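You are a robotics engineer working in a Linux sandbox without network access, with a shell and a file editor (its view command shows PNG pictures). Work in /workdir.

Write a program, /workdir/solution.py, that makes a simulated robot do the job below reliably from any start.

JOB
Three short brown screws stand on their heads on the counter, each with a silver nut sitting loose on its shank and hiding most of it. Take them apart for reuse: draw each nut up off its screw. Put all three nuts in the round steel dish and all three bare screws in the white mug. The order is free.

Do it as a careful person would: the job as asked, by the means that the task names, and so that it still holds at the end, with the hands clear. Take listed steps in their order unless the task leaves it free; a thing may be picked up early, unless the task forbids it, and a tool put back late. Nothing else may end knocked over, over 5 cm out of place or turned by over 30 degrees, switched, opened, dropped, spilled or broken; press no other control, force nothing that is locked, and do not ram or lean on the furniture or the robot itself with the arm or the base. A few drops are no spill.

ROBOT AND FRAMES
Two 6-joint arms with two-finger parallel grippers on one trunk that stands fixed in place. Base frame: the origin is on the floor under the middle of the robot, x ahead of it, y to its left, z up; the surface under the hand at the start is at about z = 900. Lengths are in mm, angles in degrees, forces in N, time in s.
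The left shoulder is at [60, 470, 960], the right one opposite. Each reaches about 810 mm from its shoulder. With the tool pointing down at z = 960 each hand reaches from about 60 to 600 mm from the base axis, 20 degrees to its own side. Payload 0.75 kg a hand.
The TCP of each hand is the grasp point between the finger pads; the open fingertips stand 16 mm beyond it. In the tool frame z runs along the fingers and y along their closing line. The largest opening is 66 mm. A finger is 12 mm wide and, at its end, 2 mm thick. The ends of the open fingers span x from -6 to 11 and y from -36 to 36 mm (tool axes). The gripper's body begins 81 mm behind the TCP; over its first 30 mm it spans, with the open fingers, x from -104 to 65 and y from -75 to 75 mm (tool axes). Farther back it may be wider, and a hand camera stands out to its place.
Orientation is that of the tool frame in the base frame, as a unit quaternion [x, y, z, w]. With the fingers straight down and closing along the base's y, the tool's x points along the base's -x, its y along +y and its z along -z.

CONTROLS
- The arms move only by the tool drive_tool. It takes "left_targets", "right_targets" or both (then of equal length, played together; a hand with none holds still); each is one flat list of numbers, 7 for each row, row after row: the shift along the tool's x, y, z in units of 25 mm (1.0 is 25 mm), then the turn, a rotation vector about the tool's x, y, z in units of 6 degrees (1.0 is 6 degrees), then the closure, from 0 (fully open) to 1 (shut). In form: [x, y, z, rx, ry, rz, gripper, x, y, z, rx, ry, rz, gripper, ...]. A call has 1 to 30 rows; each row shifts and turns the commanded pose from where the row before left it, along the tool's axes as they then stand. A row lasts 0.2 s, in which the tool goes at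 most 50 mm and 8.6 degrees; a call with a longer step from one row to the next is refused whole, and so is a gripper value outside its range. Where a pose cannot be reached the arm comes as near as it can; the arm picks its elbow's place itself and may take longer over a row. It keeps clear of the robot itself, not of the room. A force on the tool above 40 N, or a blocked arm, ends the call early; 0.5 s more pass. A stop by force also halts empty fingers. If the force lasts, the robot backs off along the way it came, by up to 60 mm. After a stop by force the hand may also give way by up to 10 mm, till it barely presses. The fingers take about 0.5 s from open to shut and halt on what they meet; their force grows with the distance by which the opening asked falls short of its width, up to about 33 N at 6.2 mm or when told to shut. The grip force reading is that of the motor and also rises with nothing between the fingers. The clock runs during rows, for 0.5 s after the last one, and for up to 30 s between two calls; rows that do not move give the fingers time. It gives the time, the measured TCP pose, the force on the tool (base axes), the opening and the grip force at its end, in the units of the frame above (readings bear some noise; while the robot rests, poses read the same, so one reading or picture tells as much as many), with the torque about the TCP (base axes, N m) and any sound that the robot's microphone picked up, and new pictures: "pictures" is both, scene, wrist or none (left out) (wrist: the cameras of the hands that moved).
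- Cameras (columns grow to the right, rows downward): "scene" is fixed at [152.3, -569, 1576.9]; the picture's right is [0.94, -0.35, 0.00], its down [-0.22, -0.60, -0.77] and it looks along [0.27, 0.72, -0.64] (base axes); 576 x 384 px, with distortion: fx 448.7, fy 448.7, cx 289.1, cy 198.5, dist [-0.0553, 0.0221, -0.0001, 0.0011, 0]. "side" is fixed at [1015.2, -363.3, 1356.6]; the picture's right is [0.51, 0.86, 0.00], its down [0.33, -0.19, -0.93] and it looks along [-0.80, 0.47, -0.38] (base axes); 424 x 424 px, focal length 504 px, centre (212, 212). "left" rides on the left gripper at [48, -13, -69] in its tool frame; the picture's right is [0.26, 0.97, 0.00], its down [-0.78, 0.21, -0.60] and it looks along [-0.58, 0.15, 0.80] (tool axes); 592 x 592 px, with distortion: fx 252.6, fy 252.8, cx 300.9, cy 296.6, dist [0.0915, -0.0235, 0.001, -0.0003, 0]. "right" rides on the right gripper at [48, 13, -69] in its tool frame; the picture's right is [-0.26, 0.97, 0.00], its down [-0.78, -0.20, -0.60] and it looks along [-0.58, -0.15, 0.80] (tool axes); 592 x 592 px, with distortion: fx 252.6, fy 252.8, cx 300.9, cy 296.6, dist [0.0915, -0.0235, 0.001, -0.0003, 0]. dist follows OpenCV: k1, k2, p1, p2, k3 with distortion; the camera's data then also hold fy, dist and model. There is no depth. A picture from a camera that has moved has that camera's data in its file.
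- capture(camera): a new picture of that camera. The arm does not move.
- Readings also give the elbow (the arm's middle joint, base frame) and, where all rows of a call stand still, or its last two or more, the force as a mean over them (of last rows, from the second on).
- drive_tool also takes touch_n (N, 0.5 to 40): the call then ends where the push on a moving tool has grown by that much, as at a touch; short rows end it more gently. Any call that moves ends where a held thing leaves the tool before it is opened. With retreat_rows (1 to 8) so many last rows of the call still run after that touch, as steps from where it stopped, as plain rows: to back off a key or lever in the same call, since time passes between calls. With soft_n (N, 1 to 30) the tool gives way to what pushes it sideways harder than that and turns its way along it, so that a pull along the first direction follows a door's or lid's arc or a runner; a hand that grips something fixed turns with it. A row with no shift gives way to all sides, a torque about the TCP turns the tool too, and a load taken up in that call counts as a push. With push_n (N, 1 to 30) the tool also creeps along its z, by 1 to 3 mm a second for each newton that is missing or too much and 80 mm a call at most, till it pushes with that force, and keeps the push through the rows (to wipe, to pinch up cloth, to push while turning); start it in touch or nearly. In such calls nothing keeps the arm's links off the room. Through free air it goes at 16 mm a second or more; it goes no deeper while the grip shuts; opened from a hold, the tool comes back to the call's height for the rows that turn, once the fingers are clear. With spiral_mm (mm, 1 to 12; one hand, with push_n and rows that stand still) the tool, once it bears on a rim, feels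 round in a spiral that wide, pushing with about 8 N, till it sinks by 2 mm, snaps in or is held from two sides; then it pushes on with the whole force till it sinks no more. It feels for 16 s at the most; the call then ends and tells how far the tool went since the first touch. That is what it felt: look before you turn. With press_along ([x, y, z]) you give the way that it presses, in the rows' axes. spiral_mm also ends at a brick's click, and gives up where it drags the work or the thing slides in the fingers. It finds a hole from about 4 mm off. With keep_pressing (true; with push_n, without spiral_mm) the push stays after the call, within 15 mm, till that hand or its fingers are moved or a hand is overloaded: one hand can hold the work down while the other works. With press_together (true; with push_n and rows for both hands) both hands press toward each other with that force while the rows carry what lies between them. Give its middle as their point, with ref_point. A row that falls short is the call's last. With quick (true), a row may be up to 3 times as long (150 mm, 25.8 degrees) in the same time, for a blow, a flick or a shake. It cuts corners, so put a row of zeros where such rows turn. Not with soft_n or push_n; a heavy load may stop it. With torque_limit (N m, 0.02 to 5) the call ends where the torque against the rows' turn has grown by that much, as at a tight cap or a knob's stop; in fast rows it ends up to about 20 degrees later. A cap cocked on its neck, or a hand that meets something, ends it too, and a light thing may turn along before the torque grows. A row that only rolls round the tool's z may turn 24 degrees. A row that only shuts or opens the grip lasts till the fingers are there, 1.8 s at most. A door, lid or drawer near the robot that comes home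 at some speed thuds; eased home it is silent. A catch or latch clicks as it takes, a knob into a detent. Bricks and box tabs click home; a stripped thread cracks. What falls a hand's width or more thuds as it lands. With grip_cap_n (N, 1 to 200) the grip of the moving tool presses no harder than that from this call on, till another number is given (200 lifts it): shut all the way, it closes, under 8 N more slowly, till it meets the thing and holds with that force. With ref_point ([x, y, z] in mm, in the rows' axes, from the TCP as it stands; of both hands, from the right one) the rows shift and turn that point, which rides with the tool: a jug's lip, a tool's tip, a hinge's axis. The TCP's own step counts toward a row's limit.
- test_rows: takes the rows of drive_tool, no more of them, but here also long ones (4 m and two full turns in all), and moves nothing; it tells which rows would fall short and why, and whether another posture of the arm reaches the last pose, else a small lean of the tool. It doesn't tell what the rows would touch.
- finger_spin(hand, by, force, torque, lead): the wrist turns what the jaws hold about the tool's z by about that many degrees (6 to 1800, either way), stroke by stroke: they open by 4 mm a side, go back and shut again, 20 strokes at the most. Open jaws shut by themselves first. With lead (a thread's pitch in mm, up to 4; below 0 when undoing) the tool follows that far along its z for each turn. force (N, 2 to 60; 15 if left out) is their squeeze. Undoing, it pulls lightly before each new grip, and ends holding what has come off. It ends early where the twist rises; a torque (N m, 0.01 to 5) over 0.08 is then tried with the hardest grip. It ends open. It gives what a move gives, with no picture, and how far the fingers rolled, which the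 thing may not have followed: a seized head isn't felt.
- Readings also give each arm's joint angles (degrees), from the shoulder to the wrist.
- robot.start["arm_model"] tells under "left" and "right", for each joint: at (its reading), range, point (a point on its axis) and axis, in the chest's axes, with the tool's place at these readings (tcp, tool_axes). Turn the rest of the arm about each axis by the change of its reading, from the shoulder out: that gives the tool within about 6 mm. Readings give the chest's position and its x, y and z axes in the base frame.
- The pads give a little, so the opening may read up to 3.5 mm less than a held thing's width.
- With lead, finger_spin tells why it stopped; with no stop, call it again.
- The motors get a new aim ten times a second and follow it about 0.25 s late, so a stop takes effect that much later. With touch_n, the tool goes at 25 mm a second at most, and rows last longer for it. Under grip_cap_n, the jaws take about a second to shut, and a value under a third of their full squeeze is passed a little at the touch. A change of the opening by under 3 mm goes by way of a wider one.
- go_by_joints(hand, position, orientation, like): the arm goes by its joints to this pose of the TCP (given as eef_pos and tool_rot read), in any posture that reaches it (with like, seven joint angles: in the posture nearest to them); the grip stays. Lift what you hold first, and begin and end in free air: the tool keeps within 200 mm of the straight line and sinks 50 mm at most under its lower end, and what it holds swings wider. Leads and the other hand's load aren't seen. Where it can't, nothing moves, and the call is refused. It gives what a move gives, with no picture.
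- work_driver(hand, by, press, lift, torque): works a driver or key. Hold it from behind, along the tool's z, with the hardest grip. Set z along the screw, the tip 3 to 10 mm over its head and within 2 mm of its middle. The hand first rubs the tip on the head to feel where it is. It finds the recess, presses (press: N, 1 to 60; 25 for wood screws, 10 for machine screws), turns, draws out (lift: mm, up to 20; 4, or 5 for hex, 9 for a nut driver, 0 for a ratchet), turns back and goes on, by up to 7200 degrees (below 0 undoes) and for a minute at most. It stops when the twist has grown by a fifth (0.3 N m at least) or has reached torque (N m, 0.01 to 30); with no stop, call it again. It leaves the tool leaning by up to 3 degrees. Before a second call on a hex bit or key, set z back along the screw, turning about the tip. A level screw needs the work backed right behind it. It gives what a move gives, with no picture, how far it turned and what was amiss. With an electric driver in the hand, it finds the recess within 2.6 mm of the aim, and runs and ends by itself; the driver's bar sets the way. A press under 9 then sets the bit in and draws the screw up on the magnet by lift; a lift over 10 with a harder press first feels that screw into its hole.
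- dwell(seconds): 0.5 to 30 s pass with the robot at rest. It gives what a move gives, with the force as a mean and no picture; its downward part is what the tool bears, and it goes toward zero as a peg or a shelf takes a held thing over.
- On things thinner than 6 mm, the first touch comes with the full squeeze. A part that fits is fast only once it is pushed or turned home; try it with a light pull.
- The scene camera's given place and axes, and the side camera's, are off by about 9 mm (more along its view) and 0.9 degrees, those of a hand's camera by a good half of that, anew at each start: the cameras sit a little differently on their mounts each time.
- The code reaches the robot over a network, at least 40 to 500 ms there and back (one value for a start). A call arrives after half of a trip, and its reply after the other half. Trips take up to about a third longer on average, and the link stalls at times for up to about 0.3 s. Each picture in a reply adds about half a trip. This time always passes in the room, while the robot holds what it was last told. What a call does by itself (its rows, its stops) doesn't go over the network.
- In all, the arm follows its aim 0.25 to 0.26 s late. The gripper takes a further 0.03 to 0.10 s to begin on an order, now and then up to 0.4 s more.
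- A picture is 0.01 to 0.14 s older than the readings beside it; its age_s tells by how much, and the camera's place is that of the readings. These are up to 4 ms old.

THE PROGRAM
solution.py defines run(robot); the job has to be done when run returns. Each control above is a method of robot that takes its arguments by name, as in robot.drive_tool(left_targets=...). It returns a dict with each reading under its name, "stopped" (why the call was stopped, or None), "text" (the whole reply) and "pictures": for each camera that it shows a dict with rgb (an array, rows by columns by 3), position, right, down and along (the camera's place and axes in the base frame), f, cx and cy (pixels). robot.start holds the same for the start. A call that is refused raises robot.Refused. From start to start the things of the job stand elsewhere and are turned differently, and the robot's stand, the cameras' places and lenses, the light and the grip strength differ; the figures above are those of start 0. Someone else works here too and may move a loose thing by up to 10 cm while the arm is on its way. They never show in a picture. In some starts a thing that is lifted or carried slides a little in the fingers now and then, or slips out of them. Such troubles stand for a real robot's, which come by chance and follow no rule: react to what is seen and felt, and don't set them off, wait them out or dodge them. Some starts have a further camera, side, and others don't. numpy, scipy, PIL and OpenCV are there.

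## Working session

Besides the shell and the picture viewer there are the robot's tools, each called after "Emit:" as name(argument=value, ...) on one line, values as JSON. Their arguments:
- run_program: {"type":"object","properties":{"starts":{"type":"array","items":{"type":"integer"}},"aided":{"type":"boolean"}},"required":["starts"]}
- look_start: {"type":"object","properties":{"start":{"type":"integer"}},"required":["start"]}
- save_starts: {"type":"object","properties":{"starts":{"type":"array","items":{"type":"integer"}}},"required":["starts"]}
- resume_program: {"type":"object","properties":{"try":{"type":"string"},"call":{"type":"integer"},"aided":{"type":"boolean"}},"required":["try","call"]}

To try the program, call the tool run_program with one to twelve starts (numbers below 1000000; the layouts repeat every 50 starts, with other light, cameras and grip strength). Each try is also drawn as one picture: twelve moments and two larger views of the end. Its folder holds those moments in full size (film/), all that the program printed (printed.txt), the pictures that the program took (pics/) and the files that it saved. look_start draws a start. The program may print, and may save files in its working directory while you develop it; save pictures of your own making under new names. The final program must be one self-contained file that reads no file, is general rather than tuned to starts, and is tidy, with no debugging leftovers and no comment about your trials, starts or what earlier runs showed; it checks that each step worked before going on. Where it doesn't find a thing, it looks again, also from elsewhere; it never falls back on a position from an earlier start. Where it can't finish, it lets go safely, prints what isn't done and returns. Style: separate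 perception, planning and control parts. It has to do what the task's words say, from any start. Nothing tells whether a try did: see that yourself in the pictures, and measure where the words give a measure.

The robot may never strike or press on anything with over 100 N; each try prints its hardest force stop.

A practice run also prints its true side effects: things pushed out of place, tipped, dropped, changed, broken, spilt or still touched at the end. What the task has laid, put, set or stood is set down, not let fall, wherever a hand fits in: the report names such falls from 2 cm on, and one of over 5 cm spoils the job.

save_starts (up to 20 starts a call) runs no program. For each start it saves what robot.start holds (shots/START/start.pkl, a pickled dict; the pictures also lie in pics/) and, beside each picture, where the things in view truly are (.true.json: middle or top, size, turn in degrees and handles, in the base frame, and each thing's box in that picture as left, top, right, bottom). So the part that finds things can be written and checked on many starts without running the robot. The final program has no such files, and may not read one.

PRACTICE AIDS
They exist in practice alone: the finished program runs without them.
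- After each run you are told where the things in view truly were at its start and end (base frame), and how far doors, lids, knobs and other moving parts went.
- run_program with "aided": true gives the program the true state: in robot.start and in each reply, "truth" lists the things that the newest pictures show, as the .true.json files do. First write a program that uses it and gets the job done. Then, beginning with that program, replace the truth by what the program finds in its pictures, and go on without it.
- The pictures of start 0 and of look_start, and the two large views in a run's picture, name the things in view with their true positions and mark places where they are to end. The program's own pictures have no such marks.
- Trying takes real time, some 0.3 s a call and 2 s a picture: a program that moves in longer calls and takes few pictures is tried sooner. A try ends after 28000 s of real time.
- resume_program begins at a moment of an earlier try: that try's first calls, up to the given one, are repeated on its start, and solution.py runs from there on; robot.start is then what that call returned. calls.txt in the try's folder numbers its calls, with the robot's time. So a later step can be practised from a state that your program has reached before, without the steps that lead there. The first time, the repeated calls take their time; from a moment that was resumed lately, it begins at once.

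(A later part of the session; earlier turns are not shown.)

Emit:
run_program(starts=[204,205,206,207,208,209,210,211,252,253,262,267])

```text
start 204: the program ran to its end; ended at 900 s after 431 calls; force stops 0; side effects: none; picture: runs/017_start204/film.png
truly, at the start (base frame, mm): nut middle [540.0, -210.0, 910.0], turned -90.0 degrees; steel parts dish middle [584.0, 56.0, 921.0], turned -1.0 degrees; tube screw middle [540.0, -210.0, 911.0], turned -90.0 degrees; enamel mug middle [433.0, 24.0, 940.0], turned 80.0 degrees; nut middle [410.0, -200.0, 910.0], turned -90.0 degrees; tube screw middle [410.0, -200.0, 911.0], turned -90.0 degrees; nut middle [500.0, 210.0, 910.0], turned -90.0 degrees; tube screw middle [500.0, 210.0, 911.0], turned -90.0 degrees
truly, at the end (base frame, mm): nut middle [464.0, 74.0, 904.0], turned -129.0 degrees; steel parts dish middle [584.0, 56.0, 921.0], turned -1.0 degrees; tube screw middle [437.0, -5.0, 915.0], turned -71.0 degrees; enamel mug middle [433.0, 24.0, 940.0], turned 81.0 degrees; nut middle [576.0, 71.0, 918.0], turned -97.0 degrees; tube screw middle [442.0, 26.0, 915.0], turned -67.0 degrees; nut middle [615.0, 57.0, 918.0], turned -98.0 degrees; tube screw middle [453.0, 8.0, 916.0], turned -103.0 degrees; lid middle [540.0, -605.0, 1110.0], turned -90.0 degrees; water bottle middle [540.0, -605.0, 1006.0], turned -90.0 degrees; kettle lid middle [428.0, -755.0, 1037.0], turned 180.0 degrees; stove kettle middle [445.0, -755.0, 1012.0], turned 180.0 degrees
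Setback with a nut: it isn't where it was.
Not done: only 2 of 3 nuts are known to be in the dish.
All screws are in the mug.

start 205: the program ran to its end; ended at 761 s after 341 calls; force stops 0; side effects: none; picture: runs/017_start205/film.png
truly, at the start (base frame, mm): nut middle [540.0, -160.0, 910.0], turned -90.0 degrees; steel parts dish middle [432.0, 143.0, 921.0], turned -103.0 degrees; tube screw middle [540.0, -160.0, 911.0], turned -90.0 degrees; enamel mug middle [412.0, -55.0, 940.0], turned -40.0 degrees; nut middle [410.0, -150.0, 910.0], turned -90.0 degrees; tube screw middle [410.0, -150.0, 911.0], turned -90.0 degrees; nut middle [500.0, 260.0, 910.0], turned -90.0 degrees; tube screw middle [500.0, 260.0, 911.0], turned -90.0 degrees
truly, at the end (base frame, mm): nut middle [434.0, 142.0, 918.0], turned -101.0 degrees; steel parts dish middle [432.0, 143.0, 921.0], turned -103.0 degrees; tube screw middle [457.0, -68.0, 915.0], turned -68.0 degrees; enamel mug middle [467.0, -80.0, 940.0], turned -41.0 degrees; nut middle [447.0, 115.0, 918.0], turned -41.0 degrees; tube screw middle [476.0, -66.0, 916.0], turned -126.0 degrees; nut middle [405.0, 158.0, 918.0], turned -100.0 degrees; tube screw middle [457.0, -48.0, 916.0], turned -126.0 degrees; lid middle [540.0, -555.0, 1110.0], turned -90.0 degrees; water bottle middle [540.0, -555.0, 1006.0], turned -90.0 degrees; kettle lid middle [428.0, -705.0, 1037.0], turned 180.0 degrees; stove kettle middle [445.0, -705.0, 1012.0], turned 180.0 degrees
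All nuts are in the dish.
All screws are in the mug.

start 206: the program ran to its end; ended at 542 s after 264 calls; force stops 0; side effects: none; picture: runs/017_start206/film.png
truly, at the start (base frame, mm): nut middle [440.0, -160.0, 910.0], turned -90.0 degrees; steel parts dish middle [306.0, 120.0, 921.0], turned -81.0 degrees; tube screw middle [440.0, -160.0, 911.0], turned -90.0 degrees; enamel mug middle [423.0, -61.0, 940.0], turned 97.0 degrees; nut middle [310.0, -150.0, 910.0], turned -90.0 degrees; tube screw middle [310.0, -150.0, 911.0], turned -90.0 degrees; nut middle [400.0, 260.0, 910.0], turned -90.0 degrees; tube screw middle [400.0, 260.0, 911.0], turned -90.0 degrees
truly, at the end (base frame, mm): nut middle [333.0, 136.0, 918.0], turned -52.0 degrees; steel parts dish middle [306.0, 120.0, 921.0], turned -81.0 degrees; tube screw middle [523.0, -87.0, 915.0], turned -56.0 degrees; enamel mug middle [512.0, -92.0, 940.0], turned 98.0 degrees; nut middle [288.0, 120.0, 918.0], turned -52.0 degrees; tube screw middle [502.0, -130.0, 911.0], turned 23.0 degrees; nut middle [321.0, 91.0, 918.0], turned -116.0 degrees; tube screw middle [538.0, -103.0, 915.0], turned 173.0 degrees; lid middle [440.0, -555.0, 1110.0], turned -90.0 degrees; water bottle middle [440.0, -555.0, 1006.0], turned -90.0 degrees; kettle lid middle [328.0, -705.0, 1037.0], turned 180.0 degrees; stove kettle middle [345.0, -705.0, 1012.0], turned 180.0 degrees; flat screwdriver middle [677.0, 437.0, 912.0], turned 32.0 degrees; cross-head screwdriver middle [726.0, 330.0, 913.0], turned 16.0 degrees
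All nuts are in the dish.
All screws are in the mug.

start 207: the program ran to its end; ended at 600 s after 331 calls; force stops 0; side effects: none; picture: runs/017_start207/film.png
truly, at the start (base frame, mm): nut middle [490.0, -210.0, 910.0], turned -90.0 degrees; steel parts dish middle [489.0, 98.0, 921.0], turned 180.0 degrees; tube screw middle [490.0, -210.0, 911.0], turned -90.0 degrees; enamel mug middle [410.0, -83.0, 940.0], turned -19.0 degrees; nut middle [360.0, -200.0, 910.0], turned -90.0 degrees; tube screw middle [360.0, -200.0, 911.0], turned -90.0 degrees; nut middle [450.0, 210.0, 910.0], turned -90.0 degrees; tube screw middle [450.0, 210.0, 911.0], turned -90.0 degrees
truly, at the end (base frame, mm): nut middle [519.0, 96.0, 918.0], turned -100.0 degrees; steel parts dish middle [489.0, 98.0, 921.0], turned 180.0 degrees; tube screw middle [395.0, -63.0, 916.0], turned -38.0 degrees; enamel mug middle [410.0, -83.0, 940.0], turned -19.0 degrees; nut middle [481.0, 113.0, 918.0], turned -40.0 degrees; tube screw middle [419.0, -64.0, 911.0], turned -40.0 degrees; nut middle [473.0, 72.0, 918.0], turned -40.0 degrees; lid middle [490.0, -605.0, 1110.0], turned -90.0 degrees; water bottle middle [490.0, -605.0, 1006.0], turned -90.0 degrees; stove kettle middle [395.0, -755.0, 1012.0], turned 180.0 degrees
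Setback with a nut: it isn't where it was.
All nuts are in the dish.
All screws are in the mug.

start 208: the program ran to its end; ended at 519 s after 255 calls; force stops 0; side effects: none; picture: runs/017_start208/film.png
truly, at the start (base frame, mm): nut middle [490.0, -260.0, 910.0], turned -90.0 degrees; steel parts dish middle [491.0, 31.0, 921.0], turned -122.0 degrees; tube screw middle [490.0, -260.0, 911.0], turned -90.0 degrees; enamel mug middle [535.0, -163.0, 940.0], turned -82.0 degrees; nut middle [360.0, -250.0, 910.0], turned -90.0 degrees; tube screw middle [360.0, -250.0, 911.0], turned -90.0 degrees; nut middle [450.0, 160.0, 910.0], turned -90.0 degrees; tube screw middle [450.0, 160.0, 911.0], turned -90.0 degrees
truly, at the end (base frame, mm): nut middle [511.0, 33.0, 918.0], turned -70.0 degrees; steel parts dish middle [491.0, 31.0, 921.0], turned -122.0 degrees; tube screw middle [530.0, -135.0, 915.0], turned 15.0 degrees; enamel mug middle [535.0, -163.0, 940.0], turned -82.0 degrees; nut middle [458.0, 34.0, 918.0], turned -71.0 degrees; tube screw middle [553.0, -131.0, 911.0], turned -30.0 degrees; nut middle [478.0, 55.0, 918.0], turned -105.0 degrees; tube screw middle [558.0, -154.0, 915.0], turned -174.0 degrees; lid middle [490.0, -655.0, 1110.0], turned -90.0 degrees; water bottle middle [490.0, -655.0, 1006.0], turned -90.0 degrees
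All nuts are in the dish.
All screws are in the mug.

start 209: the program ran to its end; ended at 615 s after 278 calls; force stops 0; side effects: none; picture: runs/017_start209/film.png
truly, at the start (base frame, mm): nut middle [490.0, -210.0, 910.0], turned -90.0 degrees; steel parts dish middle [379.0, 94.0, 921.0], turned 10.0 degrees; tube screw middle [490.0, -210.0, 911.0], turned -90.0 degrees; enamel mug middle [454.0, -82.0, 940.0], turned -155.0 degrees; nut middle [360.0, -200.0, 910.0], turned -90.0 degrees; tube screw middle [360.0, -200.0, 911.0], turned -90.0 degrees; nut middle [450.0, 210.0, 910.0], turned -90.0 degrees; tube screw middle [450.0, 210.0, 911.0], turned -90.0 degrees
truly, at the end (base frame, mm): nut middle [404.0, 108.0, 918.0], turned -60.0 degrees; steel parts dish middle [379.0, 94.0, 921.0], turned 10.0 degrees; tube screw middle [493.0, -67.0, 915.0], turned -65.0 degrees; enamel mug middle [455.0, -82.0, 940.0], turned -155.0 degrees; nut middle [371.0, 80.0, 918.0], turned -60.0 degrees; tube screw middle [461.0, -80.0, 915.0], turned -88.0 degrees; nut middle [366.0, 119.0, 918.0], turned -111.0 degrees; tube screw middle [473.0, -54.0, 915.0], turned 156.0 degrees; water bottle middle [490.0, -605.0, 1006.0], turned -90.0 degrees; kettle lid middle [378.0, -755.0, 1037.0], turned 180.0 degrees; stove kettle middle [395.0, -755.0, 1012.0], turned 180.0 degrees; flat screwdriver middle [727.0, 387.0, 912.0], turned 32.0 degrees
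Setback with a screw: it isn't where it was.
All nuts are in the dish.
All screws are in the mug.

start 210: the program ran to its end; ended at 769 s after 327 calls; force stops 0; side effects: none; picture: runs/017_start210/film.png
truly, at the start (base frame, mm): nut middle [490.0, -260.0, 910.0], turned -90.0 degrees; steel parts dish middle [525.0, 52.0, 921.0], turned -179.0 degrees; tube screw middle [490.0, -260.0, 911.0], turned -90.0 degrees; enamel mug middle [361.0, -96.0, 940.0], turned -70.0 degrees; nut middle [360.0, -250.0, 910.0], turned -90.0 degrees; tube screw middle [360.0, -250.0, 911.0], turned -90.0 degrees; nut middle [450.0, 160.0, 910.0], turned -90.0 degrees; tube screw middle [450.0, 160.0, 911.0], turned -90.0 degrees
truly, at the end (base frame, mm): nut middle [536.0, 36.0, 918.0], turned -41.0 degrees; steel parts dish middle [525.0, 52.0, 921.0], turned -179.0 degrees; tube screw middle [343.0, -76.0, 915.0], turned -96.0 degrees; enamel mug middle [361.0, -96.0, 940.0], turned -70.0 degrees; nut middle [516.0, 69.0, 918.0], turned -41.0 degrees; tube screw middle [358.0, -105.0, 911.0], turned 49.0 degrees; nut middle [555.0, 64.0, 918.0], turned -102.0 degrees; water bottle middle [490.0, -655.0, 1006.0], turned -90.0 degrees
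All nuts are in the dish.
All screws are in the mug.

start 211: the program ran to its end; ended at 654 s after 316 calls; force stops 0; side effects: none; picture: runs/017_start211/film.png
truly, at the start (base frame, mm): nut middle [490.0, -210.0, 910.0], turned -90.0 degrees; steel parts dish middle [487.0, 85.0, 921.0], turned 109.0 degrees; tube screw middle [490.0, -210.0, 911.0], turned -90.0 degrees; enamel mug middle [441.0, -95.0, 940.0], turned 80.0 degrees; nut middle [360.0, -200.0, 910.0], turned -90.0 degrees; tube screw middle [360.0, -200.0, 911.0], turned -90.0 degrees; nut middle [450.0, 210.0, 910.0], turned -90.0 degrees; tube screw middle [450.0, 210.0, 911.0], turned -90.0 degrees
truly, at the end (base frame, mm): nut middle [540.0, 52.0, 918.0], turned -43.0 degrees; steel parts dish middle [527.0, 39.0, 921.0], turned 115.0 degrees; tube screw middle [442.0, -93.0, 916.0], turned -36.0 degrees; enamel mug middle [441.0, -95.0, 940.0], turned 80.0 degrees; nut middle [501.0, 54.0, 918.0], turned -43.0 degrees; tube screw middle [433.0, -111.0, 915.0], turned -70.0 degrees; nut middle [521.0, 20.0, 918.0], turned -103.0 degrees; tube screw middle [421.0, -130.0, 911.0], turned 51.0 degrees; lid middle [490.0, -605.0, 1110.0], turned -90.0 degrees; water bottle middle [490.0, -605.0, 1006.0], turned -90.0 degrees; kettle lid middle [378.0, -755.0, 1037.0], turned 180.0 degrees; stove kettle middle [395.0, -755.0, 1012.0], turned 180.0 degrees; flat screwdriver middle [727.0, 387.0, 912.0], turned 32.0 degrees
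All nuts are in the dish.
All screws are in the mug.

start 252: the program ran to its end; ended at 536 s after 271 calls; force stops 0; side effects: none; picture: runs/017_start252/film.png
truly, at the start (base frame, mm): nut middle [440.0, -210.0, 910.0], turned -90.0 degrees; steel parts dish middle [353.0, 73.0, 921.0], turned -70.0 degrees; tube screw middle [440.0, -210.0, 911.0], turned -90.0 degrees; enamel mug middle [393.0, -115.0, 940.0], turned 12.0 degrees; nut middle [310.0, -200.0, 910.0], turned -90.0 degrees; tube screw middle [310.0, -200.0, 911.0], turned -90.0 degrees; nut middle [400.0, 210.0, 910.0], turned -90.0 degrees; tube screw middle [400.0, 210.0, 911.0], turned -90.0 degrees; flat screwdriver middle [677.0, 387.0, 912.0], turned 32.0 degrees
truly, at the end (base frame, mm): nut middle [372.0, 73.0, 918.0], turned -58.0 degrees; steel parts dish middle [353.0, 73.0, 921.0], turned -70.0 degrees; tube screw middle [364.0, -116.0, 916.0], turned -86.0 degrees; enamel mug middle [393.0, -115.0, 940.0], turned 12.0 degrees; nut middle [337.0, 47.0, 918.0], turned -59.0 degrees; tube screw middle [373.0, -135.0, 915.0], turned -69.0 degrees; nut middle [341.0, 99.0, 918.0], turned -113.0 degrees; lid middle [440.0, -605.0, 1110.0], turned -90.0 degrees; water bottle middle [440.0, -605.0, 1006.0], turned -90.0 degrees; flat screwdriver middle [677.0, 387.0, 912.0], turned 32.0 degrees; stove kettle middle [345.0, -755.0, 1012.0], turned 180.0 degrees
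Setback with a screw: it isn't where it was.
All nuts are in the dish.
All screws are in the mug.

start 253: the program ran to its end; ended at 422 s after 237 calls; force stops 0; side effects: none; picture: runs/017_start253/film.png
truly, at the start (base frame, mm): nut middle [490.0, -160.0, 910.0], turned -90.0 degrees; steel parts dish middle [370.0, 125.0, 921.0], turned -34.0 degrees; tube screw middle [490.0, -160.0, 911.0], turned -90.0 degrees; enamel mug middle [375.0, -46.0, 940.0], turned -13.0 degrees; nut middle [360.0, -150.0, 910.0], turned -90.0 degrees; tube screw middle [360.0, -150.0, 911.0], turned -90.0 degrees; nut middle [450.0, 260.0, 910.0], turned -90.0 degrees; tube screw middle [450.0, 260.0, 911.0], turned -90.0 degrees
truly, at the end (base frame, mm): nut middle [379.0, 142.0, 918.0], turned -57.0 degrees; steel parts dish middle [370.0, 125.0, 921.0], turned -34.0 degrees; tube screw middle [314.0, -76.0, 916.0], turned -110.0 degrees; enamel mug middle [339.0, -90.0, 940.0], turned -13.0 degrees; nut middle [361.0, 110.0, 918.0], turned -118.0 degrees; tube screw middle [323.0, -95.0, 915.0], turned -144.0 degrees; nut middle [396.0, 109.0, 918.0], turned -83.0 degrees; lid middle [490.0, -555.0, 1110.0], turned -90.0 degrees; water bottle middle [490.0, -555.0, 1006.0], turned -90.0 degrees; kettle lid middle [378.0, -705.0, 1037.0], turned 180.0 degrees; stove kettle middle [395.0, -705.0, 1012.0], turned 180.0 degrees
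All nuts are in the dish.
All screws are in the mug.

start 262: the program did not end by itself; ended at 233 s after 148 calls; force stops 0; side effects: mount screw is still touched; picture: runs/017_start262/film.png
truly, at the start (base frame, mm): nut middle [440.0, -260.0, 910.0], turned -90.0 degrees; steel parts dish middle [309.0, 3.0, 921.0], turned -87.0 degrees; tube screw middle [440.0, -260.0, 911.0], turned -90.0 degrees; enamel mug middle [438.0, -153.0, 940.0], turned -19.0 degrees; nut middle [310.0, -250.0, 910.0], turned -90.0 degrees; tube screw middle [310.0, -250.0, 911.0], turned -90.0 degrees; nut middle [400.0, 160.0, 910.0], turned -90.0 degrees; tube screw middle [400.0, 160.0, 911.0], turned -90.0 degrees; rubber wedge middle [706.0, 625.0, 1052.0], turned -149.0 degrees; flat screwdriver middle [677.0, 337.0, 912.0], turned 32.0 degrees
truly, at the end (base frame, mm): nut middle [324.0, -21.0, 918.0], turned -33.0 degrees; steel parts dish middle [309.0, 3.0, 921.0], turned -87.0 degrees; tube screw middle [439.0, -260.0, 933.0], turned -88.0 degrees; enamel mug middle [438.0, -153.0, 940.0], turned -19.0 degrees; nut middle [291.0, 3.0, 918.0], turned -58.0 degrees; tube screw middle [409.0, -162.0, 911.0], turned -21.0 degrees; nut middle [400.0, 160.0, 910.0], turned -90.0 degrees; tube screw middle [400.0, 160.0, 911.0], turned -90.0 degrees; water bottle middle [440.0, -655.0, 1006.0], turned -90.0 degrees; tube washer middle [715.0, -545.0, 901.0], turned -90.0 degrees; flat screwdriver middle [677.0, 337.0, 912.0], turned 32.0 degrees; lid middle [440.0, -655.0, 1110.0], turned -90.0 degrees; tube washer middle [723.0, -579.0, 901.0], turned -40.0 degrees; black rag middle [754.0, 53.0, 910.0], its own corners [[598.0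, 69.0, 903.0], [747.0, -95.0, 903.0], [913.0, 60.0, 901.0], [753.0, 104.0, 908.0]], 60% lying open; medium spare capacitor middle [870.0, -145.0, 915.0], turned 50.0 degrees

start 267: the program ran to its end; ended at 531 s after 260 calls; force stops 0; side effects: none; picture: runs/017_start267/film.png
truly, at the start (base frame, mm): nut middle [540.0, -210.0, 910.0], turned -90.0 degrees; steel parts dish middle [416.0, 76.0, 921.0], turned 105.0 degrees; tube screw middle [540.0, -210.0, 911.0], turned -90.0 degrees; enamel mug middle [556.0, -108.0, 940.0], turned 114.0 degrees; nut middle [410.0, -200.0, 910.0], turned -90.0 degrees; tube screw middle [410.0, -200.0, 911.0], turned -90.0 degrees; nut middle [500.0, 210.0, 910.0], turned -90.0 degrees; tube screw middle [500.0, 210.0, 911.0], turned -90.0 degrees
truly, at the end (base frame, mm): nut middle [447.0, 79.0, 918.0], turned -123.0 degrees; steel parts dish middle [416.0, 76.0, 921.0], turned 105.0 degrees; tube screw middle [561.0, -110.0, 915.0], turned -102.0 degrees; enamel mug middle [556.0, -109.0, 940.0], turned 114.0 degrees; nut middle [407.0, 59.0, 918.0], turned -64.0 degrees; tube screw middle [582.0, -112.0, 915.0], turned 2.0 degrees; nut middle [401.0, 103.0, 918.0], turned -108.0 degrees; tube screw middle [537.0, -123.0, 911.0], turned -53.0 degrees; water bottle middle [540.0, -605.0, 1006.0], turned -90.0 degrees; kettle lid middle [428.0, -755.0, 1037.0], turned 180.0 degrees; stove kettle middle [445.0, -755.0, 1012.0], turned 180.0 degrees
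All nuts are in the dish.
All screws are in the mug.
```

```bash
cd /workdir && tail -32 runs/017_start262/log.txt | cut -c1-220; cat runs/017_start262/printed.txt; echo; grep -n "PRINT\|SCENE\|^> \|identify\|was_there\|plan_relay" runs/017_start204/log.txt | cut -c1-200 | head -120
```

```text
   grip r t 211.7 (66.0,) 66.0 0.1 [ 327.   -25.6 1011.7]  
   move r t 215.3 [ 456.6 -266.7 1015. ] err [-0.1 -0.1 -0.2] F [-9.5, -3.8, -1.5] op 66.0  
   view 49 right
      fit 49 screw near [ 440. -266.  900.] -> [ 441.1 -264.   899.3] score 0.71 share 1.00 yaw 0 [-1.36 -0.52]
      fit 49 lying screw near [ 440. -266.  900.] -> [ 440.8 -264.7  901.5] score 0.47 share 1.00 yaw 7 [-1.26 -0.49]
  = identify . . P(screw [ 441.2 -264.4  900. ] sb0) . . -> S(screw [ 441.1 -264.   899.3] 0.71) cpu 0.7
  = open_track . S(screw [ 441.1 -264.   899.3] 0.71) . -> T([ 441.1 -264.   899.9] n1) cpu 0.0
> pick . right P(screw [ 441.1 -264.   899.9] sb0)
  = grasp_for . right P(screw [ 441.1 -264.   899.9] sb0) -> Pose([ 441.1 -264.   910.9] yaw 28 tilt 0 cost 0) cpu 0.0
   move r t 219.6 [ 441.1 -264.  1015. ] err [-0.1 -1.   1.1] F [19.4, 9.3, 6.2] op 66.0  
   view 50 right
  = vessels_in_place . right -> True cpu 1.1
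   grip r t 221.7 (26,) 26.0 0.1 [ 441.6 -265.1 1015.7]  
   move r t 223.9 [ 441.1 -264.   975.9] err [-0.5  0.7 -0.6] F [1.0, -0.7, 6.6] op 26.0  
   view 51 right
      fit 51 screw near [ 441.1 -264.   899.9] -> [ 441.2 -263.9  899.9] score 0.74 share 1.00 yaw 0 [-1.42 -0.48]
  = add . S(screw [ 441.2 -263.9  899.9] 0.74) T([ 441.2 -264.   899.9] n2) -> T([ 441.2 -264.   899.9] n2) cpu 0.0 [ 0.12 -0.17 -0.34  2.02 -1.68 -0.81  0.38  0.34 -0.42 -2.31  0.18  0.25]
   move r t 226.0 [ 441.2 -264.   950.9] err [ 0.2 -0.6 -0.2] F [1.1, 2.1, 6.2] op 26.0  
   view 52 right
      fit 52 screw near [ 441.2 -264.   899.9] -> [ 440.6 -264.1  901.8] score 0.72 share 1.00 yaw 0 [-1.45 -0.48]
  = add . S(screw [ 440.6 -264.1  901.8] 0.72) T([ 441.  -264.   900.4] n3) -> T([ 441.  -264.   900.4] n3) cpu 0.0 [ 0.12 -0.16 -0.34  2.02 -1.69 -0.81  0.38  0.36 -0.43 -2.31  0.18  0.25]
   move r t 228.2 [ 441.  -264.   929.4] err [-0.2 -0.2  0.5] F [1.8, 0.3, 6.1] op 26.0  
   view 53 right
      fit 53 screw near [ 441.  -264.   900.4] -> [ 440.6 -264.3  901.5] score 0.68 share 1.00 yaw 0 [-1.35 -0.46]
  = add . S(screw [ 440.6 -264.3  901.5] 0.68) T([ 440.9 -264.2  900.7] n4) -> T([ 440.9 -264.2  900.7] n4) cpu 0.0 [ 0.12 -0.15 -0.33  2.02 -1.7  -0.81  0.38  0.38 -0.44 -2.33  0.2   0.25]
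> seize . right P(screw [ 440.9 -264.2  900.7] sb0) .
   move r t 230.3 [ 440.9 -264.2  911.7] err [ 0.2  0.2 -0.6] F [1.9, 1.1, 5.4] op 26.0  
   view 54 right
      fit 54 screw near [ 440.9 -264.2  900.7] -> [ 441.1 -264.5  900.7] score 0.71 share 1.00 yaw 0 [-1.19 -0.44]
   grip r t 231.5 (0,) 3.9 32.9 [ 440.8 -264.5  910.6]  
   move r t 233.1 [ 440.8 -264.5  932.6] err [-0.5 -0.1  0.1] F [1.7, -0.3, -8.8] op 3.9  
> deliver . right

8:> survey .
51:SCENE P(stack [496.9 205.8 900. ] sb0) P(stack [ 542.  -211.8  900. ] sb0) P(stack [ 412.4 -200.2  900. ] sb0) 333.0 [  0.   4.  20.  24.  28.  64.  68.  72.  76.  80.  84. 356.]
52:> put_away . P(stack [ 412.4 -200.2  900. ] sb0)
55:> inspect . right P(stack [ 412.4 -200.2  900. ] sb0)
64:  = identify . . P(stack [ 412.4 -200.2  900. ] sb0) . . -> S(stack [ 411.8 -200.4  898. ] 0.69) cpu 1.0
66:> pick . right P(stack [ 411.3 -200.7  899.8] sb0)
84:> seize . right P(stack [ 412.  -199.3  900.3] sb0) .
98:> draw_nut . right P(stack [ 411.3 -199.1  901.4] sb0)
103:> deliver . right
106:  = plan_relay R L L(nut 15.4 [-0.5  0.   1. ]) . -> Pose([405.  144.  908.4] yaw 31 tilt 45 cost 34) cpu 2.7
112:> set_down . right Pose([405.  144.  908.4] yaw 31 tilt 45 cost 34)
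117:> put_away . P(nut [406.  144.3 900. ] sb0)
119:> inspect . left P(nut [406.  144.3 900. ] sb0)
127:  = identify . . P(nut [406.  144.3 900. ] sb0) . . -> S(nut [406.3 147.8 898. ] 0.71) cpu 0.5
129:> pick . left P(nut [406.  148.1 899.8] sb0)
148:> seize . left P(nut [404.2 148.  900. ] sb0) .
154:> deliver . left
162:> store . left Pose([577.3  73.3 919.5] yaw -38 tilt 25 cost 25)
173:> put_away . P(screw [ 411.3 -199.1  900. ] sb0)
175:> inspect . right P(screw [ 411.3 -199.1  900. ] sb0)
183:  = identify . . P(screw [ 411.3 -199.1  900. ] sb0) . . -> S(screw [ 412.3 -200.2  899.6] 0.68) cpu 0.7
185:> pick . right P(screw [ 412.2 -200.3  899.9] sb0)
203:> seize . right P(screw [ 411.  -199.5  900.6] sb0) .
209:> deliver . right
217:> store . right Pose([442.   23.9 936. ] yaw 52 tilt 20 cost 16)
228:> put_away . P(stack [ 542.  -211.8  900. ] sb0)
231:> inspect . right P(stack [ 542.  -211.8  900. ] sb0)
241:  = identify . . P(stack [ 542.  -211.8  900. ] sb0) . . -> S(stack [ 541.5 -208.   900.7] 0.61) cpu 1.5
243:> pick . right P(stack [ 541.7 -207.9  900.1] sb0)
261:> seize . right P(stack [ 542.  -208.1  900.9] sb0) .
272:> draw_nut . right P(stack [ 541.6 -207.9  900.3] sb0)
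277:> deliver . right
280:  = plan_relay R L L(nut 15.4 [-0.7 -0.   3.2]) . -> Pose([405.  144.  909.4] yaw 31 tilt 45 cost 34) cpu 3.4
287:> set_down . right Pose([405.  144.  909.4] yaw 31 tilt 45 cost 34)
292:> put_away . P(nut [407.2 145.8 900. ] sb0)
294:> inspect . left P(nut [407.2 145.8 900. ] sb0)
303:  = identify . . P(nut [407.2 145.8 900. ] sb0) . . -> S(nut [408.2 144.5 898. ] 0.71) cpu 0.5
305:> pick . left P(nut [407.9 144.7 899.8] sb0)
315:PRINT Setback with a nut: it isn't where it was.
316:> recover . left
318:> put_away . P(nut [407.9 144.7 899.8] sb1)
320:> inspect . left P(nut [407.9 144.7 899.8] sb1)
327:  = was_there . S(nut on edge [461.2  80.6 901.7] 0.55) -> False cpu 0.0
328:  = identify . . P(nut [407.9 144.7 899.8] sb1) . . -> S(nut on edge [461.2  80.6 901.7] 0.55) cpu 0.7
330:> put_away . P(nut on edge [461.8  80.1 900.1] sb1)
331:> inspect . left P(nut on edge [461.8  80.1 900.1] sb1)
338:  = identify . . P(nut on edge [461.8  80.1 900.1] sb1) . . -> None cpu 0.9
345:  = identify . . P(nut on edge [461.8  80.1 900.1] sb1) . . -> None cpu 0.9
346:> put_away . P(screw [ 541.6 -207.9  900. ] sb0)
349:> inspect . right P(screw [ 541.6 -207.9  900. ] sb0)
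359:  = identify . . P(screw [ 541.6 -207.9  900. ] sb0) . . -> S(screw [ 541.4 -207.9  900.4] 0.74) cpu 1.4
361:> pick . right P(screw [ 541.5 -207.9  900.1] sb0)
379:> seize . right P(screw [ 541.  -207.8  900.7] sb0) .
385:> deliver . right
388:  = plan_relay R L L(screw 4.2 [ 0.4  0.  11.7]) . -> Pose([393.  108.  916.7] yaw 30 tilt 35 cost 29) cpu 1.8
394:> set_down . right Pose([393.  108.  916.7] yaw 30 tilt 35 cost 29)
399:> put_away . P(screw [397.1 110.  900. ] sb0)
403:> inspect . left P(screw [397.1 110.  900. ] sb0)
414:  = identify . . P(screw [397.1 110.  900. ] sb0) . . -> S(screw [396.5 111.4 899.5] 0.65) cpu 1.3
416:> pick . left P(screw [396.5 111.5 899.9] sb0)
437:> seize . left P(screw [394.4 111.6 900.5] sb0) .
446:> deliver . left
455:> store . left Pose([437.8   0.4 933.6] yaw -51 tilt 15 cost 15)
466:> put_away . P(stack [496.9 205.8 900. ] sb0)
468:> inspect . left P(stack [496.9 205.8 900. ] sb0)
478:  = identify . . P(stack [496.9 205.8 900. ] sb0) . . -> S(stack [499.1 209.3 898.1] 0.69) cpu 1.4
480:> pick . left P(stack [498.7 209.5 899.8] sb0)
498:> seize . left P(stack [497.9 209.6 900.4] sb0) .
506:> draw_nut . left P(stack [497.3 210.  901. ] sb0)
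511:> deliver . left
519:> store . left Pose([613.2  57.6 919.8] yaw -38 tilt 35 cost 35)
531:> put_away . P(screw [497.3 210.  900. ] sb0)
533:> inspect . left P(screw [497.3 210.  900. ] sb0)
543:  = identify . . P(screw [497.3 210.  900. ] sb0) . . -> S(screw [497.3 210.1 898.7] 0.74) cpu 0.9
545:> pick . left P(screw [497.1 210.2 899.8] sb0)
563:> seize . left P(screw [496.3 210.1 900.3] sb0) .
569:> deliver . left
577:> store . left Pose([447.6   3.1 934.8] yaw -21 tilt 20 cost 19)
588:> survey .
631:SCENE P(nut [720.  257.2 900. ] sb0) 330.0 [72. 76. 80.]
632:> put_away . P(nut [720.  257.2 900. ] sb0)
634:> inspect . left P(nut [720.  257.2 900. ] sb0)
639:  = identify . . P(nut [720.  257.2 900. ] sb0) . . -> None cpu 0.6
642:  = identify . . P(nut [720.  257.2 900. ] sb0) . . -> None cpu 0.8
647:  = identify . . P(nut [720.  257.2 900. ] sb0) . . -> None cpu 0.5
650:  = identify . . P(nut [720.  257.2 900. ] sb0) . . -> None cpu 0.8
651:> survey .
696:SCENE P(nut [720.  257.1 900. ] sb0) 332.0 [72. 76. 80.]
697:> put_away . P(nut [720.  257.1 900. ] sb0)
699:> inspect . left P(nut [720.  257.1 900. ] sb0)
704:  = identify . . P(nut [720.  257.1 900. ] sb0) . . -> None cpu 0.7
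707:  = identify . . P(nut [720.  257.1 900. ] sb0) . . -> None cpu 1.1
712:  = identify . . P(nut [720.  257.1 900. ] sb0) . . -> None cpu 0.5
715:  = identify . . P(nut [720.  257.1 900. ] sb0) . . -> None cpu 0.8
716:> survey .
756:SCENE P(nut [720. 257. 900.] sb0) 332.0 [72. 76. 80.]
757:> put_away . P(nut [720. 257. 900.] sb0)
759:> inspect . left P(nut [720. 257. 900.] sb0)
764:  = identify . . P(nut [720. 257. 900.] sb0) . . -> None cpu 0.6
767:  = identify . . P(nut [720. 257. 900.] sb0) . . -> None cpu 1.0
772:  = identify . . P(nut [720. 257. 900.] sb0) . . -> None cpu 0.4
775:  = identify . . P(nut [720. 257. 900.] sb0) . . -> None cpu 0.6
776:> survey .
821:SCENE P(nut [462.  82. 900.] sb0) 332.0 [72. 76. 80.]
822:> put_away . P(nut [462.  82. 900.] sb0)
824:> inspect . left P(nut [462.  82. 900.] sb0)
831:  = identify . . P(nut [462.  82. 900.] sb0) . . -> None cpu 0.6
838:  = identify . . P(nut [462.  82. 900.] sb0) . . -> None cpu 0.6
851:PRINT Not done: only 2 of 3 nuts are known to be in the dish.
852:PRINT All screws are in the mug.
```

```bash
cd /workdir && ls -la --time-style=full-iso runs/017_start262 runs/017_start267 runs/017_start253; tail -5 runs/017_start262/calls.txt | cut -c1-300; cat runs/017_start262/*.json 2>/dev/null | head -20; free -m; df -h /workdir /tmp; du -sh runs; dmesg 2>/dev/null | tail -5
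```

```text
runs/017_start253:
total 37108
drwxr-xr-x  4 agent agent     4096 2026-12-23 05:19:37.420987618 +0000 .
drwxr-xr-x 89 agent agent     4096 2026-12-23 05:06:20.153023422 +0000 ..
-rw-r--r--  1 agent agent     5044 1970-01-01 00:00:00.000000000 +0000 calls.txt
drwxr-xr-x  2 agent agent     4096 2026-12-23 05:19:37.380987619 +0000 film
-rw-r--r--  1 agent agent  1258562 1970-01-01 00:00:00.000000000 +0000 film.png
-rw-r--r--  1 agent agent 36580243 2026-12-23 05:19:16.992988535 +0000 log.pkl
-rw-r--r--  1 agent agent    40724 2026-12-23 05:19:16.934849249 +0000 log.txt
drwxr-xr-x  2 agent agent     4096 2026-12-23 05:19:13.811000871 +0000 pics
-rw-r--r--  1 agent agent       53 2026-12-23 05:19:16.934849249 +0000 printed.txt
-rw-r--r--  1 agent agent    78452 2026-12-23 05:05:45.959447600 +0000 solution.py

runs/017_start262:
total 1256
drwxr-xr-x  4 agent agent    4096 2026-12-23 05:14:57.577000185 +0000 .
drwxr-xr-x 89 agent agent    4096 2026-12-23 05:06:20.153023422 +0000 ..
-rw-r--r--  1 agent agent    3071 1970-01-01 00:00:00.000000000 +0000 calls.txt
drwxr-xr-x  2 agent agent    4096 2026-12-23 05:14:57.553000186 +0000 film
-rw-r--r--  1 agent agent 1154055 1970-01-01 00:00:00.000000000 +0000 film.png
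-rw-r--r--  1 agent agent   22257 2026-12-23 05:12:21.060044959 +0000 log.txt
drwxr-xr-x  2 agent agent    4096 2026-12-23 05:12:14.035480026 +0000 pics
-rw-r--r--  1 agent agent       0 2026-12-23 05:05:15.850401555 +0000 printed.txt
-rw-r--r--  1 agent agent   78452 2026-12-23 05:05:15.305955443 +0000 solution.py

runs/017_start267:
total 46140
drwxr-xr-x  4 agent agent     4096 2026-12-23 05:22:09.820980774 +0000 .
drwxr-xr-x 89 agent agent     4096 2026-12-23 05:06:20.153023422 +0000 ..
-rw-r--r--  1 agent agent     5553 1970-01-01 00:00:00.000000000 +0000 calls.txt
drwxr-xr-x  2 agent agent     4096 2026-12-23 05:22:09.792980775 +0000 film
-rw-r--r--  1 agent agent  1230598 1970-01-01 00:00:00.000000000 +0000 film.png
-rw-r--r--  1 agent agent 45839037 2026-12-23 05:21:42.220982013 +0000 log.pkl
-rw-r--r--  1 agent agent    45404 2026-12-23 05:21:42.184982015 +0000 log.txt
drwxr-xr-x  2 agent agent    12288 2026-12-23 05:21:38.948982160 +0000 pics
-rw-r--r--  1 agent agent       53 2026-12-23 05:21:42.184982015 +0000 printed.txt
-rw-r--r--  1 agent agent    78452 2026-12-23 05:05:46.237058977 +0000 solution.py
144 228.2 s capture
145 230.3 s drive_tool
146 230.4 s capture
147 231.5 s drive_tool
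148 233.1 s drive_tool
               total        used        free      shared  buff/cache   available
Mem:            3984         370        3223          13         624        3613
Swap:              0           0           0
Filesystem      Size  Used Avail Use% Mounted on
/dev/vda        252G  8.0G   74G  10% /
/dev/vda        252G  8.0G   74G  10% /
6.6G	runs
```

```bash
cd /workdir && sed -n '305,346p;821,850p' runs/017_start204/log.txt | cut -c1-200
```

```text
> pick . left P(nut [407.9 144.7 899.8] sb0)
  = grasp_for . left P(nut [407.9 144.7 899.8] sb0) -> Pose([407.9 144.7 901.8] yaw -36 tilt 0 cost 1) cpu 0.0
   move l t 321.2 [ 407.9  144.7 1015. ] err [ 0.8 -0.3 -2.6] F [19.6, -17.3, 7.5] op 66.1  
   view 56 left
  = add . S(dish [586.9  57.9 898.4] 0.66) T([586.2  57.4 898.3] n15) -> T([586.2  57.4 898.3] n15) cpu 0.0 [-0.72  0.03 -0.19  2.13  0.59 -4.1  -0.12 -0.2   0.01  1.13 -0.92  1.55]
  = vessels_in_place . left -> True cpu 1.3
   grip l t 323.9 (32,) 31.9 0.1 [ 407.9  143.4 1012.5]  
   move l t 326.4 [407.9 144.7 966.8] err [-0.2  0.1  0.4] F [16.5, -15.6, 4.2] op 31.9  
   view 57 left
      fit 57 nut near [407.9 144.7 899.8] -> [403.6 138.8 902. ] score 0.08 share 1.00 yaw 28 [-0.01 -0.01]
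PRINT Setback with a nut: it isn't where it was.
> recover . left
   move l t 329.1 [ 407.5  144.8 1015. ] err [-0.   0.4  1.1] F [-4.6, 3.4, 0.1] op 31.9  
> put_away . P(nut [407.9 144.7 899.8] sb1)
  = plan_storing L L(nut 16.0 [0. 0. 2.]) . -> Pose([595.2  41.8 921.3] yaw -38 tilt 35 cost 37) cpu 0.2
> inspect . left P(nut [407.9 144.7 899.8] sb1)
   grip l t 330.4 (66.0,) 66.1 0.0 [ 407.6  145.4 1016.2]  
   move l t 332.6 [ 434.9  140.3 1015. ] err [-0.2  0.5 -0.1] F [-20.2, 16.9, -10.2] op 66.1  
   view 58 left
  = add . S(dish [584.2  58.  899.8] 0.65) T([586.   57.5 898.4] n16) -> T([586.   57.5 898.4] n16) cpu 0.0 [-0.72  0.04 -0.19  2.13  0.6  -4.08 -0.11 -0.2   0.01  1.13 -0.92  1.54]
      fit 58 nut near [466.  82. 900.] -> [465.3  75.  898. ] score 0.66 share 0.40 yaw 25 [-0.21  0.16]
      fit 58 nut on edge near [466.  82. 900.] -> [461.2  80.6 901.7] score 0.55 share 0.71 yaw 74 [-0.25  0.15]
  = was_there . S(nut on edge [461.2  80.6 901.7] 0.55) -> False cpu 0.0
  = identify . . P(nut [407.9 144.7 899.8] sb1) . . -> S(nut on edge [461.2  80.6 901.7] 0.55) cpu 0.7
  = open_track . S(nut on edge [461.2  80.6 901.7] 0.55) . -> T([461.8  80.1 900.1] n1) cpu 0.0
> put_away . P(nut on edge [461.8  80.1 900.1] sb1)
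> inspect . left P(nut on edge [461.8  80.1 900.1] sb1)
   move l t 337.8 [ 473.    90.2 1015. ] err [ 1.  -0.3 -1.5] F [-20.2, 20.3, -9.4] op 66.1  
   view 59 left
  = add . S(mug [432.4   9.8 899.1] 0.76) T([430.8   9.5 900.3] n6) -> T([430.8   9.5 900.3] n6) cpu 0.0 [-0.68 -0.03 -0.15  2.16  0.66 -4.11 -0.1  -0.18  0.    1.13 -0.91  1.54]
  = add . S(dish [584.1  57.2 899.6] 0.65) T([585.1  57.3 898.5] n17) -> T([585.1  57.3 898.5] n17) cpu 0.0 [-0.69 -0.02 -0.15  2.18  0.66 -4.13 -0.1  -0.19  0.01  1.13 -0.91  1.53]
      fit 59 nut near [461.8  80.1 900.1] -> [463.9  74.6 901.5] score 0.62 share 0.33 yaw 23 [-0.2   0.16]
      fit 59 nut on edge near [461.8  80.1 900.1] -> [464.   73.  898.1] score 0.60 share 0.34 yaw 141 [-0.16  0.17]
  = identify . . P(nut on edge [461.8  80.1 900.1] sb1) . . -> None cpu 0.9
   move l t 343.1 [ 444.5  117.9 1077.4] err [ 0.2 -0.3 -0.4] F [19.4, -18.3, 11.9] op 66.1  
   view 60 left
  = add . S(mug [432.   10.9 900.3] 0.78) T([430.7   9.5 900.3] n7) -> T([430.7   9.5 900.3] n7) cpu 0.0 [-0.7  -0.03 -0.15  2.24  0.67 -4.17 -0.09 -0.19  0.01  1.14 -0.91  1.55]
  = add . S(dish [583.8  57.4 899.3] 0.65) T([584.9  57.1 898.5] n18) -> T([584.9  57.1 898.5] n18) cpu 0.0 [-0.69 -0.03 -0.14  2.23  0.67 -4.16 -0.09 -0.19  0.01  1.14 -0.91  1.54]
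      fit 60 nut near [461.8  80.1 900.1] -> [464.9  74.2 898.1] score 0.62 share 0.31 yaw 30 [-0.19  0.15]
      fit 60 nut on edge near [461.8  80.1 900.1] -> [466.8  74.6 898.2] score 0.43 share 0.65 yaw 50 [-0.03  0.19]
  = identify . . P(nut on edge [461.8  80.1 900.1] sb1) . . -> None cpu 0.9
> put_away . P(screw [ 541.6 -207.9  900. ] sb0)
SCENE P(nut [462.  82. 900.] sb0) 332.0 [72. 76. 80.]
> put_away . P(nut [462.  82. 900.] sb0)
  = plan_storing L L(nut 16.0 [0. 0. 2.]) . -> Pose([586.3  27.4 920.7] yaw -38 tilt 35 cost 38) cpu 0.1
> inspect . left P(nut [462.  82. 900.] sb0)
   move l t 870.4 [ 473.2   92.2 1015. ] err [-1.  -2.5  8.8] F [-22.1, 20.7, -12.0] op 66.1  
   view 156 left
  = add . S(mug [432.7  11.4 900.3] 0.74) T([431.2  10.1 900.2] n31) -> T([431.2  10.1 900.2] n31) cpu 0.0 [-1.09  0.22 -0.49  2.68  0.87 -4.74 -0.08 -0.04 -0.16  1.07 -0.98  2.09]
  = add . S(dish [584.7  56.9 898.4] 0.69) T([586.1  57.4 897.7] n57) -> T([586.1  57.4 897.7] n57) cpu 0.0 [-1.09  0.22 -0.49  2.68  0.87 -4.74 -0.08 -0.04 -0.16  1.07 -0.98  2.09]
      fit 156 nut near [462.  82. 900.] -> [465.7  74.8 897.9] score 0.64 share 0.36 yaw 24 [-0.17  0.17]
      fit 156 nut on edge near [462.  82. 900.] -> [463.2  76.9 900. ] score 0.54 share 0.40 yaw 96 [-0.18  0.17]
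  = identify . . P(nut [462.  82. 900.] sb0) . . -> None cpu 0.6
   move l t 874.8 [ 444.6  119.8 1077.3] err [ 1.5  1.9 -6.6] F [19.1, -18.3, 9.7] op 66.1  
   view 157 left
  = add . S(mug [432.1  12.5 900.9] 0.74) T([431.2  10.1 900.2] n32) -> T([431.2  10.1 900.2] n32) cpu 0.0 [-1.09  0.21 -0.48  2.69  0.88 -4.75 -0.07 -0.03 -0.17  1.07 -0.98  2.1 ]
  = add . S(dish [584.4  58.  899.3] 0.65) T([586.   57.5 897.7] n58) -> T([586.   57.5 897.7] n58) cpu 0.0 [-1.09  0.21 -0.48  2.69  0.88 -4.75 -0.07 -0.03 -0.16  1.07 -0.98  2.09]
      fit 157 nut near [462.  82. 900.] -> [465.8  75.1 898. ] score 0.63 share 0.40 yaw 26 [-0.21  0.16]
      fit 157 nut on edge near [462.  82. 900.] -> [462.4  78.7 898.2] score 0.45 share 0.69 yaw 230 [-0.43  0.12]
  = identify . . P(nut [462.  82. 900.] sb0) . . -> None cpu 0.6
   grip l t 877.9 (66,) 66.1 0.0 [ 445.7  122.1 1070.6]  
   move l t 880.5 [ 559.6   97.4 1022.5] err [-1.5 -2.   4.9] F [-22.5, 16.1, -8.5] op 66.1  
   view 158 left
   move l t 883.1 [ 527.2  122.7 1079.2] err [ 4.6  0.1 -5.5] F [22.4, -17.4, 8.7] op 66.1  
   view 159 left
   grip r t 884.4 (66,) 66.1 0.0 [ 313.3 -385.5 1151.3]  
   move l t 888.5 [ 320.  380. 1145.] err [-4.5  1.   3.8] F [9.5, -4.8, 6.3] op 66.1  
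   move r t 892.8 [ 419.9  -28.4 1041. ] err [ 1.2  2.6 -6.5] F [-18.0, -22.8, -12.7] op 66.1  
   view 160 right
   move r t 895.4 [ 399.8  -54.3 1102.8] err [ 2.2  1.2 -5.3] F [-1.9, -1.1, -10.2] op 66.1  
   view 161 right
   move r t 899.8 [ 320. -380. 1145.] err [-5.2 -3.6  0. ] F [8.6, 3.5, 3.7] op 66.1  
```

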